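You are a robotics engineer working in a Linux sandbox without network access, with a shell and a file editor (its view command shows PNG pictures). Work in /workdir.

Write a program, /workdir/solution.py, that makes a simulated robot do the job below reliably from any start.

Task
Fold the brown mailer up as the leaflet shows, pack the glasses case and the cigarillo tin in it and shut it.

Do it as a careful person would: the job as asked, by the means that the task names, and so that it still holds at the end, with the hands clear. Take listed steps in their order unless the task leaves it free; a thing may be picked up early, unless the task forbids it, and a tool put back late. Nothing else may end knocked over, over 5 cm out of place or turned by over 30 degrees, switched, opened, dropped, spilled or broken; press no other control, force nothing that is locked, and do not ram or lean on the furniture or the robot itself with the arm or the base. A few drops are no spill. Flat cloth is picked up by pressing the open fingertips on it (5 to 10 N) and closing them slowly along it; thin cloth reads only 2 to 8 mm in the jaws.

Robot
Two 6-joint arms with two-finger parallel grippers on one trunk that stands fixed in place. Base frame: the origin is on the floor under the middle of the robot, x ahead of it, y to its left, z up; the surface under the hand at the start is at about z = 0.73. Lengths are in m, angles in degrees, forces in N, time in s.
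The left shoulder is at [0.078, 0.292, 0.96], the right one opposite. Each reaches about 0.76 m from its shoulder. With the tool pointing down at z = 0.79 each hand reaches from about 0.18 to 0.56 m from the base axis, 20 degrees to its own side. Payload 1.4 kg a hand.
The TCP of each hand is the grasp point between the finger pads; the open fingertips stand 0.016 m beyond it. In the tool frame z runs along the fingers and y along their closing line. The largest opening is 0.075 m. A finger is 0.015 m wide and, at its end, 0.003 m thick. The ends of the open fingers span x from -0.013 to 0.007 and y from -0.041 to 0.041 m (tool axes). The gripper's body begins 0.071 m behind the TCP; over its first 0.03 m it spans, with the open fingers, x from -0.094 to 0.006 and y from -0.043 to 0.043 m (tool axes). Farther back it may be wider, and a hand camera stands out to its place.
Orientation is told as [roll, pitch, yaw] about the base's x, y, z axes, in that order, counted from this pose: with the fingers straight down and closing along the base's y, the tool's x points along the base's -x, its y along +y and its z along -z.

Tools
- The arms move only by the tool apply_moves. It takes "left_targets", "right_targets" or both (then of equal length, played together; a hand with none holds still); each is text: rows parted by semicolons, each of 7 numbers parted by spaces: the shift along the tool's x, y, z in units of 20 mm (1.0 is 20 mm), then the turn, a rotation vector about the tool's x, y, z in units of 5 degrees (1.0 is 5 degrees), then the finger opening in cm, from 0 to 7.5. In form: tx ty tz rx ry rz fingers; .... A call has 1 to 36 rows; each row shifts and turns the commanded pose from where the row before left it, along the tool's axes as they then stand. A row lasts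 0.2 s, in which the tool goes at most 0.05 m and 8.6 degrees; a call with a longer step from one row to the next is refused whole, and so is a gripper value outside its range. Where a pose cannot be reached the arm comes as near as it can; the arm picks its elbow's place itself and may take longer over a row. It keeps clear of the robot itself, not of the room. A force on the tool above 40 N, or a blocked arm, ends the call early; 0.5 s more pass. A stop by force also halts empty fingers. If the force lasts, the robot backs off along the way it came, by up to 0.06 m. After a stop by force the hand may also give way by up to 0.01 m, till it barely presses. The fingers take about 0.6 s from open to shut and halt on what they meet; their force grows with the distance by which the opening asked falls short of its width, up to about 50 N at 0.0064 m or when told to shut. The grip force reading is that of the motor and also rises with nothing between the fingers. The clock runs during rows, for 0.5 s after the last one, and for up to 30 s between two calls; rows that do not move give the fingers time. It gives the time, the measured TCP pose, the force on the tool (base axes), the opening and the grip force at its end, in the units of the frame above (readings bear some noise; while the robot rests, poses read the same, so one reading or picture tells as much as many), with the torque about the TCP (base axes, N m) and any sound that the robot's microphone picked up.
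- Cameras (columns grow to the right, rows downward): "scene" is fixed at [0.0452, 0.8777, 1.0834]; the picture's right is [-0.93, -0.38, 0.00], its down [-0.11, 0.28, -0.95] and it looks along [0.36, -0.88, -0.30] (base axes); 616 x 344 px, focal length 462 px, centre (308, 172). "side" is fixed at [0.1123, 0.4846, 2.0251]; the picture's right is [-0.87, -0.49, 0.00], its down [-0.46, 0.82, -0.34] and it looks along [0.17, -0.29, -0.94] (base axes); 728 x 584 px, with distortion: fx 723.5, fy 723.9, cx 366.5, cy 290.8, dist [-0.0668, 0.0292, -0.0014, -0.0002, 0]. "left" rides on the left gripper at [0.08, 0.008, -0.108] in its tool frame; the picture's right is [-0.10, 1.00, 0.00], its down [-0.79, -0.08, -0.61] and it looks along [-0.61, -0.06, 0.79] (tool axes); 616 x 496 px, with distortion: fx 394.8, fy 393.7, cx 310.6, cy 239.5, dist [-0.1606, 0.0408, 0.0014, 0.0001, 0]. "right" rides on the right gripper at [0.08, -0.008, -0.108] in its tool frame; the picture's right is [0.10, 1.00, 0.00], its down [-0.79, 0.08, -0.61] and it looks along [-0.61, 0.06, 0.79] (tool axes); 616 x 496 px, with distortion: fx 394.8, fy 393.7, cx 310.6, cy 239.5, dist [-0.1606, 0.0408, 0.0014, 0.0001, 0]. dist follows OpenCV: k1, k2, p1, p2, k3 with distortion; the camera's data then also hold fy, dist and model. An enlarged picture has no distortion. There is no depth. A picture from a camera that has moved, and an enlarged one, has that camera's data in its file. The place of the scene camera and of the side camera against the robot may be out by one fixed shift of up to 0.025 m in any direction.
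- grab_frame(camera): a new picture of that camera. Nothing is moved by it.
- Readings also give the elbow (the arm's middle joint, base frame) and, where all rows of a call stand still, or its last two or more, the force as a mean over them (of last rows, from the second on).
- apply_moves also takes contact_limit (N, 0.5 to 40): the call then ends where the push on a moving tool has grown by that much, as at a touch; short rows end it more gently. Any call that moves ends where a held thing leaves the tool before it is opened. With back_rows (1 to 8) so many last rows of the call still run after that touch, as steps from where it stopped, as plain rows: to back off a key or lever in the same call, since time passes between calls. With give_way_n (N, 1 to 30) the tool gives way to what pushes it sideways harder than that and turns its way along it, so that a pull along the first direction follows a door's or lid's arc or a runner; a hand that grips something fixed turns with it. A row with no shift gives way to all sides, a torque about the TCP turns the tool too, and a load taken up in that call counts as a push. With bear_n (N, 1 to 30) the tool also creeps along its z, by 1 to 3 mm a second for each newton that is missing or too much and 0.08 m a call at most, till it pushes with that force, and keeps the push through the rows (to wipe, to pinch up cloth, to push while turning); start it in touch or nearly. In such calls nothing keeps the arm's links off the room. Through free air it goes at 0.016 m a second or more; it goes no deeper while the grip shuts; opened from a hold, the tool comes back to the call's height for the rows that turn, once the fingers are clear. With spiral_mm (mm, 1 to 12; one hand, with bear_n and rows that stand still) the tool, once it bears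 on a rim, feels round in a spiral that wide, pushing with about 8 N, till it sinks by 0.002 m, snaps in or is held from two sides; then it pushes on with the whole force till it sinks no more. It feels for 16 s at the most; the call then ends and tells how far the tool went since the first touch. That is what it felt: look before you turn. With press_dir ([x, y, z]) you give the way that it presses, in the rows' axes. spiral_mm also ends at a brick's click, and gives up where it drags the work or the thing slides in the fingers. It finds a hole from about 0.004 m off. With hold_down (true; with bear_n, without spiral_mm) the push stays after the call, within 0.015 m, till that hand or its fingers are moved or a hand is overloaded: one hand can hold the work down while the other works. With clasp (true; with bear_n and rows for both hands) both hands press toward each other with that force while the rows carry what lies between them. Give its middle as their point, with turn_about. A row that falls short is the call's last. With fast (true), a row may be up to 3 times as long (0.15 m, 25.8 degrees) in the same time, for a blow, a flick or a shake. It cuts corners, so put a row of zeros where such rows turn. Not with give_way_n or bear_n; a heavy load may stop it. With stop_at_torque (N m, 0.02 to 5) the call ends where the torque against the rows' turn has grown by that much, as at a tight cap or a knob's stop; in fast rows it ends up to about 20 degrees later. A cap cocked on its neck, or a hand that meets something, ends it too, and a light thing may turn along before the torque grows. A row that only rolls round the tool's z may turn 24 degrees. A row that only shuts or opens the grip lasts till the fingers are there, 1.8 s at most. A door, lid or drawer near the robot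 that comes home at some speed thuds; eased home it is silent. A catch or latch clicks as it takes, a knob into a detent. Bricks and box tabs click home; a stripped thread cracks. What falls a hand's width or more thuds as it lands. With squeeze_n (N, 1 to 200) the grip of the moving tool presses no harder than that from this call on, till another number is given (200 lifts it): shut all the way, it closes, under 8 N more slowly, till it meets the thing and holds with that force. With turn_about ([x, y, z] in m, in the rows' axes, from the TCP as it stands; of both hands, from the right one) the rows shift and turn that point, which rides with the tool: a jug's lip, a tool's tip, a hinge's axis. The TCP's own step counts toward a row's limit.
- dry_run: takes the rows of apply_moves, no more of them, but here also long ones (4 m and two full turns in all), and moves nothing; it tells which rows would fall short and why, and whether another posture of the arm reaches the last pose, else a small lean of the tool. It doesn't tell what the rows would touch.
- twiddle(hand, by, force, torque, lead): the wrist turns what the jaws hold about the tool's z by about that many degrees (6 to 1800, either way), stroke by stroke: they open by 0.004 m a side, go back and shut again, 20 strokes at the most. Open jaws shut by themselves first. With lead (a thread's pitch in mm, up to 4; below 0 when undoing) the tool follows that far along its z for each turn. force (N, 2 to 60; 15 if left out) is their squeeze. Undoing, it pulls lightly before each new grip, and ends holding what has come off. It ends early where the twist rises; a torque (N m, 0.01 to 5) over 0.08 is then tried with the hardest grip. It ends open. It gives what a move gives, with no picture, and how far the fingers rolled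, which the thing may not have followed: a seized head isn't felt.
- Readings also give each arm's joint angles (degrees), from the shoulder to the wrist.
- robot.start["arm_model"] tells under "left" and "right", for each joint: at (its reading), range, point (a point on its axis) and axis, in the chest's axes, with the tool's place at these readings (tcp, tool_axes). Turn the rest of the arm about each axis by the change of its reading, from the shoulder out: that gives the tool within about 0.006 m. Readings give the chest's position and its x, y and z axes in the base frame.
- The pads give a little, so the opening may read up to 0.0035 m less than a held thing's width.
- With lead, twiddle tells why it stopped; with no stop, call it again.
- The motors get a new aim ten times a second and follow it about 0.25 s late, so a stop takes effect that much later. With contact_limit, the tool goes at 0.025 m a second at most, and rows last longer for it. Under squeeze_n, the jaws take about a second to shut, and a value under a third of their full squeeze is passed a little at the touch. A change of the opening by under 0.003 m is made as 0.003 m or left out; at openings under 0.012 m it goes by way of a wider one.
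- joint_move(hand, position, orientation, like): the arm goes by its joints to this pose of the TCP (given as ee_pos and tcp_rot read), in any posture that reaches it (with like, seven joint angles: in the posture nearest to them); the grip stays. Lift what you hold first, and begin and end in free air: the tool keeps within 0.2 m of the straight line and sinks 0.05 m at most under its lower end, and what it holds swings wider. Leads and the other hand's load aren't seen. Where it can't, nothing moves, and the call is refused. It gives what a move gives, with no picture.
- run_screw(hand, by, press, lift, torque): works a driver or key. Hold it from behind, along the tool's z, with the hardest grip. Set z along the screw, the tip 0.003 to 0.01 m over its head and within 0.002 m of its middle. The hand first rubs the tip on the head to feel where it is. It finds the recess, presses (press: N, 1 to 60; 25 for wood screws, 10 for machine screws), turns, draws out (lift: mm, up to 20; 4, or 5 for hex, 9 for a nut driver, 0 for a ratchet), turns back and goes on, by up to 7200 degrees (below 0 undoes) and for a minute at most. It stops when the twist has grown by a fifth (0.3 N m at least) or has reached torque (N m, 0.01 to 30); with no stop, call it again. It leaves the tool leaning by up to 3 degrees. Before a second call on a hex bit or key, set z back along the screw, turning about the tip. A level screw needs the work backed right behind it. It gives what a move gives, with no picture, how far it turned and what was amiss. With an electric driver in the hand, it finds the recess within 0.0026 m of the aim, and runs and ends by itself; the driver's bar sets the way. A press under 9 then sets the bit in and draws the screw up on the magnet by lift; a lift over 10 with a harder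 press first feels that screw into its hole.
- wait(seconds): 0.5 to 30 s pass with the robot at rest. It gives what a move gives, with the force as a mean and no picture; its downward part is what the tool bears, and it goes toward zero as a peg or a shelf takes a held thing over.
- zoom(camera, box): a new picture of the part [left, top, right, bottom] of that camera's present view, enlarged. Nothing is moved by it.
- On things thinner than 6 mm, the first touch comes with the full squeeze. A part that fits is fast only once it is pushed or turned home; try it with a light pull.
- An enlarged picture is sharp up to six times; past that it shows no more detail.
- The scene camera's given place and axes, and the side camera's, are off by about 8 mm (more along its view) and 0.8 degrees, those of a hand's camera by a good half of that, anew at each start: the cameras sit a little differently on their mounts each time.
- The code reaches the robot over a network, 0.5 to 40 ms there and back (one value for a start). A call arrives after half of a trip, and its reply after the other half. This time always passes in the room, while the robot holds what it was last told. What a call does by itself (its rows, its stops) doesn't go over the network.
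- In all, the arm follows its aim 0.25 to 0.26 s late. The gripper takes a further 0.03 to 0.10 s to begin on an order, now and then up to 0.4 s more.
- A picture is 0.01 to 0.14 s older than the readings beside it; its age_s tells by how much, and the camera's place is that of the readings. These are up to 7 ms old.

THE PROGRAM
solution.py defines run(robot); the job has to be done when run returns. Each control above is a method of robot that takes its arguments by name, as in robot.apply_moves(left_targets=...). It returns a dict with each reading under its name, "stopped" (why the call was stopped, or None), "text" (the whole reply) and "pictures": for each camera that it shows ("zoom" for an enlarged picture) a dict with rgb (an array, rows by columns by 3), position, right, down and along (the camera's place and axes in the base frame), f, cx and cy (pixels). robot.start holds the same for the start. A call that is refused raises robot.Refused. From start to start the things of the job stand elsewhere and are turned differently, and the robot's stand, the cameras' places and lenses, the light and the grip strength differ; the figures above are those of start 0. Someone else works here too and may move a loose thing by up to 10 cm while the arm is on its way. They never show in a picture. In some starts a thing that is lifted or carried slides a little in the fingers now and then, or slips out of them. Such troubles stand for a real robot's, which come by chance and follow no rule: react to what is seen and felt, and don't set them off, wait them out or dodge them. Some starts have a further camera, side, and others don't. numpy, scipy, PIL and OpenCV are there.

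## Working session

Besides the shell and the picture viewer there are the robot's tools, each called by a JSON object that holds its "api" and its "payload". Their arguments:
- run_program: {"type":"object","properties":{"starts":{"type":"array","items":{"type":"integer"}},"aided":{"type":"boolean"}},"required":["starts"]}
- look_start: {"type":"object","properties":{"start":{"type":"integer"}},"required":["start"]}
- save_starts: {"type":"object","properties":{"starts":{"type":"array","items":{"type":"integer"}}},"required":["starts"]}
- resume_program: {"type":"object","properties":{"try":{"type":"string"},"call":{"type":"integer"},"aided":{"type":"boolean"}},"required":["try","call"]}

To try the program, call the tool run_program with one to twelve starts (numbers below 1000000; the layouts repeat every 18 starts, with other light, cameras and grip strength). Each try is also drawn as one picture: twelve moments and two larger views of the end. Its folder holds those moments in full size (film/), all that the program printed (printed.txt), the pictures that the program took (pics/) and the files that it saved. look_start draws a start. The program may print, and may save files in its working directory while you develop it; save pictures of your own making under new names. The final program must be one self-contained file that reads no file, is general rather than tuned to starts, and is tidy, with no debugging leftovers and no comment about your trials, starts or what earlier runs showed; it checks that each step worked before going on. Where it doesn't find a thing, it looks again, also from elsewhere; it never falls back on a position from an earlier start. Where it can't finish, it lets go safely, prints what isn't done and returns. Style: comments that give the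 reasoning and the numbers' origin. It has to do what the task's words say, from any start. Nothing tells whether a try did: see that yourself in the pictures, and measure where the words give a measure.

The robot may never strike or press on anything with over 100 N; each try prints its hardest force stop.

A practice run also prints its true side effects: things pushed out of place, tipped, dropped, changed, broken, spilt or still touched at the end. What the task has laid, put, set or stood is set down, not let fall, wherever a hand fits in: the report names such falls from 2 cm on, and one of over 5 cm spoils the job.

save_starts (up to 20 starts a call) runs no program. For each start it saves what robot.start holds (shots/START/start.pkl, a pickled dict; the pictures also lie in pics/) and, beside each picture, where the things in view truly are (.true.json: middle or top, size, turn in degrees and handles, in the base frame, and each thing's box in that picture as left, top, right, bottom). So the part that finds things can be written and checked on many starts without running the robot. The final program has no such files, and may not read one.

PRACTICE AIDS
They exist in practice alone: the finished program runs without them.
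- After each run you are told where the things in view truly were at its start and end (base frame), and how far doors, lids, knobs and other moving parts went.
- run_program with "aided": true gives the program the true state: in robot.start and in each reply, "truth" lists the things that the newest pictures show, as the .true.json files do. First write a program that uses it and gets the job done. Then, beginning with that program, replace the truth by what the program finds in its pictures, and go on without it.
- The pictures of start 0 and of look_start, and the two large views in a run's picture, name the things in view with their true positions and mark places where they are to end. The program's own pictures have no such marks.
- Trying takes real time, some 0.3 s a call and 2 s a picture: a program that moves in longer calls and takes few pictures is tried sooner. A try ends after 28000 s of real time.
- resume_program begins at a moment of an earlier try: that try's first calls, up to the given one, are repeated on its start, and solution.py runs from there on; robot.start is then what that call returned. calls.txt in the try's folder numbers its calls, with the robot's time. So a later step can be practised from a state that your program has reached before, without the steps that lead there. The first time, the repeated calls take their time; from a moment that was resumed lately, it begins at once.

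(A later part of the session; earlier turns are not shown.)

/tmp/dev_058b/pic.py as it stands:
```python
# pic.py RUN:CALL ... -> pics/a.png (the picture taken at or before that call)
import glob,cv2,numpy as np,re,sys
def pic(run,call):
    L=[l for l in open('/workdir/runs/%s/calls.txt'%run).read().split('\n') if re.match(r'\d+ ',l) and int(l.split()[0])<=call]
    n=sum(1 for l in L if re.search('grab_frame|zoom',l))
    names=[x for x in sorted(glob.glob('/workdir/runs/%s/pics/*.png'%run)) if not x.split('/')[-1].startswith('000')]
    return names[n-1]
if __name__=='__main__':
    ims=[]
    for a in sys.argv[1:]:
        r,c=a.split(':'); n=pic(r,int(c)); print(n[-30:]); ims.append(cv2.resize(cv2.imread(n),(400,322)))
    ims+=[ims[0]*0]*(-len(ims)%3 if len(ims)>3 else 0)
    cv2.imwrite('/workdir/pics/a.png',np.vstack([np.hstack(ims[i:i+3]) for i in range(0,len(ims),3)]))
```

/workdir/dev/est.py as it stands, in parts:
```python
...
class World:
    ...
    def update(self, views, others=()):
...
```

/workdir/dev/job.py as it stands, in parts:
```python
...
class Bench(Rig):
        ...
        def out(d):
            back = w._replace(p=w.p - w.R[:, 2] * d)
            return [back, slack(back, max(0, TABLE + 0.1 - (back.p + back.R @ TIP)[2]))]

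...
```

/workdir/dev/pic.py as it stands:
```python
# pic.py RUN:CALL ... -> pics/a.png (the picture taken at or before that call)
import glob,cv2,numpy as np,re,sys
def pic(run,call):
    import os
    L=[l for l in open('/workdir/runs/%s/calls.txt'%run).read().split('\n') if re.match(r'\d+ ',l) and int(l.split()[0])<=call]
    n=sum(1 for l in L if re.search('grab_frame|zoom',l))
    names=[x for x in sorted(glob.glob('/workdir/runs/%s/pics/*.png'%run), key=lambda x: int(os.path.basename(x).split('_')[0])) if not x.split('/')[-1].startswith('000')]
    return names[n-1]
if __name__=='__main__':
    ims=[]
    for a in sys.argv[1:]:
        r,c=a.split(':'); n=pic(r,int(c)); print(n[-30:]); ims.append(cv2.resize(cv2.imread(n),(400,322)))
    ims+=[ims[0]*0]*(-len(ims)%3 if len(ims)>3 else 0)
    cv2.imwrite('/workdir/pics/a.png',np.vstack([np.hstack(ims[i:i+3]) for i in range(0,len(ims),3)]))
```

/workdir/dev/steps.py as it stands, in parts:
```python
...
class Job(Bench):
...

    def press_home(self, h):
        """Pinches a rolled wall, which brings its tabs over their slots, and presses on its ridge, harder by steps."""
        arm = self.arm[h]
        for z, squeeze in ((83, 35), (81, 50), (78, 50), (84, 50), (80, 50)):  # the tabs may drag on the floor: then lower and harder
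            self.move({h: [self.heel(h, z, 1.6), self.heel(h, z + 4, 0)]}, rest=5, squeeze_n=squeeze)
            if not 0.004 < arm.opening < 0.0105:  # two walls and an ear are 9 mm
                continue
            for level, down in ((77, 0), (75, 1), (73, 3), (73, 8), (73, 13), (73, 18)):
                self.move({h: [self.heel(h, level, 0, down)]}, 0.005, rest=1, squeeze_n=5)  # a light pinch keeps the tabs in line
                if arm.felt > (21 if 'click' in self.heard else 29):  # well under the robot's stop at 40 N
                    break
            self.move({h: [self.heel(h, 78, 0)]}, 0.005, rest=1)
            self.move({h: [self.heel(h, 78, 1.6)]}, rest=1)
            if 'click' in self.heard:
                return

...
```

```bash
cd /workdir; sed -n '/^-- 9 /,$p' runs/059_start45/log.txt | grep "roll:\|press_home" | grep "=\|LOOK" | sed 's/ t0//g; s/press_home//' | cut -c1-120 | head -14; echo; sed -n '/^-- 9 /,/^-- 10/p' runs/059_start41/log.txt | grep "roll:\|press_home\|SOUND" | grep "=\|SOUND" | sed 's/ t0//g; s/press_home//' | cut -c1-120;  echo; sed -n '/^-- 9 /,/^-- 10/p' runs/059_start47/log.txt | grep "roll:\|press_home\|SOUND" | grep "=\|SOUND" | sed 's/ t0//g; s/press_home//' | cut -c1-120
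```

```text
435.3 #282 roll:1658 0.4s LOOK m0.82 box [2.  2.  0.1] front+12 fearL+105 topL+3 
443.3 #283 roll:1661 | fearR=92 outerR=90 topR=48 innerR=108 bearR=93 box 371 178 2 | r [17 -86 44] e[-11 2 11] g24 F[-7
445.7 #284 :1612 | fearR=90 topR=52 innerR=124 bearR=90 bearL=88 box 375 176 4 | r [26 -94 42] e[-6 1 10] g10 F[-2 1 2]
447.1 #285 :1616 | topR=48 innerR=120 box 376 176 4 | r [29 -91 42] e[-3 4 20] g15 F[-6 -4 12]
448.0 #286 :1616 | topR=49 innerR=122 | r [31 -92 38] e[-1 3 18] g15 F[-5 -3 11]
450.1 #288 :1616 | topR=52 fearL=-15 | r [34 -91 32] e[2 4 14] g14 F[-2 -2 16]
451.2 #289 :1616 | topR=54 innerR=119 | r [35 -91 32] e[3 4 14] g14 F[-3 0 22]
452.4 #290 :1616 | topR=57 innerR=117 box 376 176 5 | r [34 -92 31] e[3 3 13] g14 F[-3 -1 26]
454.5 #291 :1619 | topR=60 innerR=120 | r [34 -94 29] e[2 0 6] g9 F[0 1 1]
455.7 #292 :1620 | topR=56 innerR=118 | r [33 -93 28] e[2 2 5] g16 F[1 2 0]
457.6 #293 :1612 | topR=59 innerR=121 box 375 176 4 | r [31 -94 28] e[-1 1 -2] g8 F[1 2 -2]
458.8 #294 :1616 | topR=60 innerR=120 | r [31 -94 29] e[-1 1 7] g9 F[-2 -1 5]
461.8 #297 :1616 | topR=61 | r [32 -93 30] e[0 2 11] g9 F[-3 0 16]
462.9 #298 :1616 | innerR=118 | r [32 -93 30] e[1 2 12] g9 F[-4 -4 22]

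450.8 #297 roll:1661 | fearR=89 outerR=89 topR=75 bearR=90 innerR=90 box 382 174 2 | r [20 -86 26] e[-8 2 -7] g24 F[0 0 
452.7 #298 :1612 | innerR=105 box 383 173 2 | r [22 -93 25] e[-10 2 -7] g9 F[0 4 0]
454.0 #299 :1616 | back=88 box 383 173 3 | r [21 -92 26] e[-10 2 4] g9 F[-5 -2 7]
461.4 #305 :1619 | topR=77 innerR=104 | r [22 -93 25] e[-10 2 2] g9 F[-3 1 2]
462.5 #306 :1620 | innerR=102 | r [27 -95 26] e[-5 -1 3] g16 F[1 1 -1]
464.5 #307 :1612 | topR=78 box 383 172 3 | r [27 -94 26] e[-5 1 -4] g9 F[0 2 0]
   SOUND ['click', 'click']
468.6 #311 :1616 | topR=80 innerR=100 | r [28 -92 27] e[-4 2 9] g9 F[-4 -2 16]
472.4 #314 :1620 | innerR=99 | r [28 -93 26] e[-4 2 3] g16 F[0 0 -1]

509.7 #329 roll:1661 | innerR=98 bearR=89 topR=64 outerR=89 bearL=90 fearR=89 box 368 179 0 | r [22 -79 37] e[-7 9 4] g2
511.6 #330 :1612 | innerR=114 topR=66 outerR=90 bearL=88 back=81 box 370 177 2 t1 | r [28 -86 33] e[-4 9 1] g9 F[1 4 0]
520.4 #337 :1619 | back=82 box 371 176 2 | r [31 -87 33] e[-1 8 10] g9 F[-2 1 3]
521.5 #338 :1620 | innerR=110 topR=67 | r [31 -88 31] e[0 7 8] g16 F[0 2 0]
523.4 #339 :1612 | innerR=112 topR=68 bearL=87 box 370 175 2 t1 | r [31 -88 30] e[-1 7 0] g8 F[1 3 0]
529.1 #344 :1616 | innerR=110 topR=70 | r [31 -86 28] e[-1 9 10] g9 F[-3 0 20]
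530.2 #345 :1616 | innerR=108 topR=72 | r [29 -87 26] e[-2 8 8] g9 F[-3 0 24]
533.4 #347 :1620 | topR=69 | r [32 -90 28] e[0 5 5] g16 F[0 1 0]
535.3 #348 :1612 | innerR=110 box 370 173 2 | r [31 -89 27] e[-1 6 0] g8 F[0 3 0]
538.2 #351 :1616 | innerR=109 topR=71 | r [31 -88 28] e[-1 6 10] g9 F[-3 0 9]
540.5 #353 :1616 | innerR=107 topR=73 | r [31 -87 28] e[-1 8 10] g9 F[-3 1 22]
541.6 #354 :1616 | innerR=105 topR=76 | r [29 -88 26] e[-3 6 8] g9 F[-4 1 25]
544.8 #356 :1620 | innerR=103 | r [31 -91 27] e[0 4 4] g16 F[0 2 0]
546.7 #357 :1612 | topR=77 box 370 172 2 | r [30 -91 26] e[-2 4 -7] g9 F[1 4 0]
551.5 #361 :1616 | topR=78 | r [30 -89 27] e[-2 6 9] g9 F[-3 -2 15]
552.6 #362 :1616 | innerR=101 topR=80 | r [29 -89 27] e[-2 6 9] g9 F[-5 -3 21]
   SOUND ['click', 'click']
556.7 #365 :1620 | innerR=99 back=83 box 370 172 2 | r [30 -91 26] e[-2 4 3] g16 F[0 1 0]
```

```bash
cd /workdir; for f in runs/05[89]_start*/log.txt; do python3 - $f <<'EOF'
import sys,re
A={};step=0;out=[];on=False
for l in open(sys.argv[1]):
    if l.startswith('-- '): step=int(l.split()[1])
    if '|' in l: A.update({k:int(v) for k,v in re.findall(r'(\w+)=(-?\d+)',l.split('|')[1])})
    if step==9 and (('roll:' in l and '|' in l) or 'press_home' in l):
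        ln=re.search(r'(roll|press_home):(\d+)',l)
        if ln.group(1)=='roll' or not out or (len(out)>0 and ln.group(2)==first):
            pass
        if ln.group(1)=='press_home' and not on: on=True; first=ln.group(2)
        if ln.group(1)=='roll': first=None
        if ln.group(1)=='roll' or ln.group(2)==first: out.append('b%s f%s t%s'%(A.get('back'),A.get('front'),A.get('topR')))
    if step==9 and 'click' in l: out.append('CLICK')
if out and '45' not in sys.argv[1]: print(sys.argv[1][5:16], ' | '.join(out))
EOF
done
```

```text
058_start0/ b88 f86 t98 | b88 f86 t71 | b88 f86 t78 | CLICK
058_start10 b88 f86 t98 | b88 f86 t74 | CLICK
058_start12 b89 f87 t98 | b89 f87 t75 | CLICK | b89 f87 t79
058_start14 b90 f86 t98 | b90 f86 t77 | CLICK
058_start15 b85 f85 t92 | b85 f85 t70 | b85 f85 t68 | b85 f85 t70 | CLICK
058_start17 b89 f88 t99 | b89 f88 t76 | CLICK
058_start4/ b88 f87 t96 | b88 f87 t70 | b88 f87 t78 | CLICK
058_start6/ b89 f87 t99 | b89 f87 t77 | CLICK
058_start7/ b89 f85 t92 | b89 f85 t70 | b89 f85 t70 | CLICK
059_start36 b88 f87 t99 | b88 f87 t83 | b88 f87 t74 | CLICK
059_start37 b89 f88 t99 | b89 f88 t86 | b89 f88 t72 | CLICK
059_start38 b90 f83 t88 | b90 f83 t77 | CLICK | b90 f83 t80
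059_start39 b86 f88 t88 | b86 f88 t71 | b85 f88 t77 | CLICK
059_start40 b89 f87 t98 | b89 f87 t78 | b87 f87 t70 | CLICK
059_start41 b89 f84 t75 | b89 f84 t75 | b88 f84 t78 | CLICK
059_start47 b80 f86 t64 | b81 f86 t66 | b82 f86 t68 | b82 f86 t69 | b82 f86 t77 | CLICK
059_start48 b90 f87 t98 | b90 f87 t77 | CLICK
059_start50 b87 f87 t98 | b87 f87 t70 | CLICK
```

```bash
cd /workdir; sed -n '/^-- 9 /,/^-- 10/p' runs/059_start47/log.txt | grep -v "press_home\|lift_off" | sed 's/ t0//g' | cut -c1-130 | tail -32 | head -22
```

```text
447.5 #284 back_wall:1578 |  | l [78 97 38] e[1 2 -1] g30 F[-5 -1 1]
448.8 #285 back_wall:1579 | bearL=89 box 359 171 -1 | l [77 94 38] e[0 -1 -1] g2 F[-4 0 1]
452.6 #287 slide:1338 | outerR=45 box 366 171 0 t1 | l [85 94 39] e[-8 -1 0] g2 F[-4 0 1] r [-2 -32 23] e[-1 -1 -1] g0 F[-2 -4 1]
458.5 #293 back_wall:1590 | bearL=90 box 370 171 0 | r [-25 -31 4] e[-5 -2 -1] g0 F[-3 -2 20]
458.5 #296 back_wall:1591 1.2s LOOK m0.87 box [ 7.1 -0.8 -1.3] bearL-3 
464.2 #297 back_wall:1593 | bearL=88 back=82 box 367 172 2 t1 | l [10 100 19] e[-27 5 -20] g2 F[3 3 8]
466.2 #298 back_wall:1601 | bearL=86 back=30 box 369 172 1 | l [50 95 42] e[1 0 -2] g30 F[-1 0 -1]
466.2 #301 back_wall:1602 1.3s LOOK m0.91 box [ 1.7  0.2 -0.4]  
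   best -20
469.8 #302 back_wall:1578 |  | l [71 97 41] e[1 2 -1] g30 F[-4 0 1]
471.1 #303 back_wall:1579 | bearL=89 | l [69 95 42] e[-1 0 0] g2 F[-4 0 0]
474.9 #305 slide:1338 |  box 369 172 0 t1 | l [71 93 42] e[-7 1 0] g2 F[-5 2 3] r [-9 -32 26] e[-3 2 2] g0 F[-3 -3 0]
483.1 #314 back_wall:1590 | topR=62 outerR=36 bearL=90 box 371 173 -1 | r [-17 -34 4] e[-4 -2 0] g0 F[-1 -3 19]
483.1 #317 back_wall:1591 1.1s LOOK m0.92 box [ 3.5  0.1 -0.6] bearR-3 topR-10 topL+3 outerR+10 bearL-3 
488.7 #318 back_wall:1593 | topR=53 fearL=84 bearL=88 back=83 box 368 174 1 | l [17 99 23] e[-16 4 -13] g2 F[4 2 6]
489.6 #319 back_wall:1595 | back=80 | l [18 101 25] e[-17 6 -12] g2 F[-1 1 6]
492.9 #323 back_wall:1598 2.4s LOOK m0.79 box [ 1.5  0.5 -1.1] bearR-3 outerR+10 
   best (15, 40)
500.8 #324 travel:1036 |  | r [14 -183 67] e[-4 -4 -4] g55 F[-1 1 2]
500.8 #327 roll:1658 0.4s LOOK m0.89 box [ 1.7 -0.3 -0.8] bearR-3 outerR+5 
   STOP stopped in row 34 (right hand): the held thing left the tool; the commanded pose is now the measured one
509.7 #329 roll:1661 | innerR=98 bearR=89 topR=64 outerR=89 bearL=90 fearR=89 box 368 179 0 | r [22 -79 37] e[-7 9 4] g23 F[-2 0 5
```

```bash
cd /workdir; for f in runs/059_start*/log.txt; do echo -n "${f:14:2}: "; sed -n '/^-- 9 /,/^-- 10/p' $f | grep "back_wall:159[35] \|back_wall:1601\|   best -\?[0-9]*$\|option" | sed 's/.*back_wall:159[35].*back=\([0-9]*\).*e\(\[[^]]*\]\) g.*/\1\2/; s/.*back_wall:1595.*e\(\[[^]]*\]\) g.*/\1/; s/.*back_wall:1601.*back=\([0-9]*\).*/rest\1/; s/   best /p/; s/   option /p/' | tr '\n' ' ' | cut -c1-230; echo; done; python3 dev/pic.py 059_start47:321 059_start47:322 059_start47:323
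```

```text
36: p-12 57[-13 5 -13] rest19 p-12 77[-10 3 -10] rest28 p-12 86[-9 2 -10] rest34 p-20 91[-6 2 -8] 88[-6 3 -9] 

37: p-4 50[-9 3 -9] rest14 p-12 72[-11 3 -11] rest26 p-20 91[-10 1 -10] 89[-10 1 -10] 

38: p-12 57[-13 3 -12] rest19 p-20 86[-7 -1 -10] rest32 p-20 92[-6 -3 -8] 90[-6 -1 -8] 

39: p-4 50[-13 6 -15] rest15 p-12 73[-12 2 -12] rest26 p-12 85[-11 1 -11] rest33 p-20 89[-9 2 -9] 86[-9 3 -9] 

40: p-12 58[-11 3 -13] rest20 p-12 78[-7 0 -9] rest29 p-20 92[-5 -1 -6] 89[-5 0 -8] 

41: p-4 51[-4 3 -10] rest16 p-12 75[-3 0 -8] rest28 p-12 88[-3 1 -8] rest34 p-20 92[-2 -1 -8] 89[-3 0 -9] 

42: 
44: 
45: p-12 58[-11 4 -11] rest20 p-20 87[-8 0 -9] rest33 p-20 92[-9 1 -8] 89[-9 1 -8] 

47: p12 35[-3 2 -4] rest11 p-4 60[-11 2 -9] rest20 p-20 82[-27 5 -20] rest30 p-20 83[-16 4 -13] 80[-17 6 -12] 

48: p-12 57[-13 6 -14] rest19 p-12 78[-9 1 -9] rest29 p-20 92[-7 -1 -7] 90[-7 0 -8] 

50: p-12 56[-17 6 -15] rest19 p-12 76[-14 2 -12] rest28 p-20 90[-10 1 -8] 87[-11 1 -9] 

/059_start47/pics/359_left.png
059_start47/pics/360_right.png
/059_start47/pics/361_zoom.png
```

View /workdir/pics/a.png

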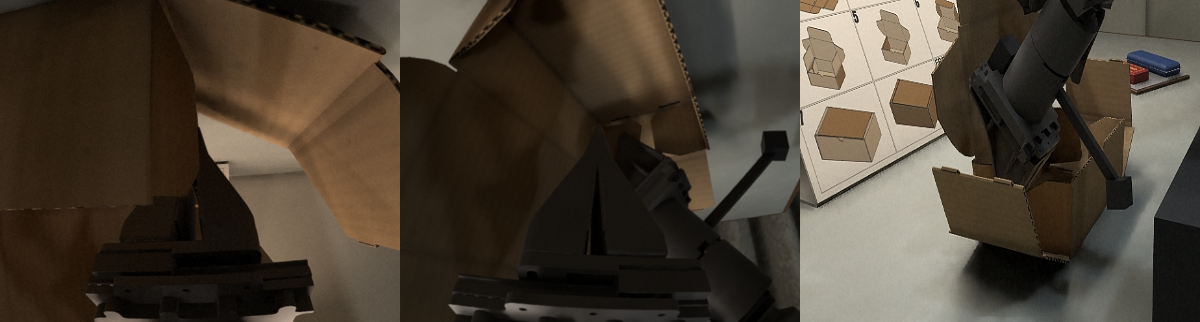

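```bash
cd /workdir; wc -l dev/*.py; cat dev/all.sh
```

```text
   329 dev/arm.py
    98 dev/base.py
    71 dev/body.py
   139 dev/dbg.py
   387 dev/est.py
    34 dev/feas.py
   307 dev/job.py
    85 dev/loc.py
    29 dev/looks.py
    16 dev/off.py
    14 dev/pic.py
    25 dev/rec.py
    17 dev/sheet.py
   198 dev/sim.py
   635 dev/steps.py
    16 dev/sum.py
    10 dev/t2.py
    25 dev/t7.py
     7 dev/t8.py
     5 dev/tab.py
   184 dev/vis.py
  2631 total
#!/bin/bash
# all.sh [extra python line] : debug build ; all.sh final : final build
cd /workdir/dev
if [ "$1" = final ]; then ./mk.sh base.py body.py vis.py est.py arm.py job.py steps.py; else echo "$1" > /tmp/extra.py; ./mk.sh base.py body.py vis.py est.py arm.py job.py steps.py dbg.py /tmp/extra.py; fi
```

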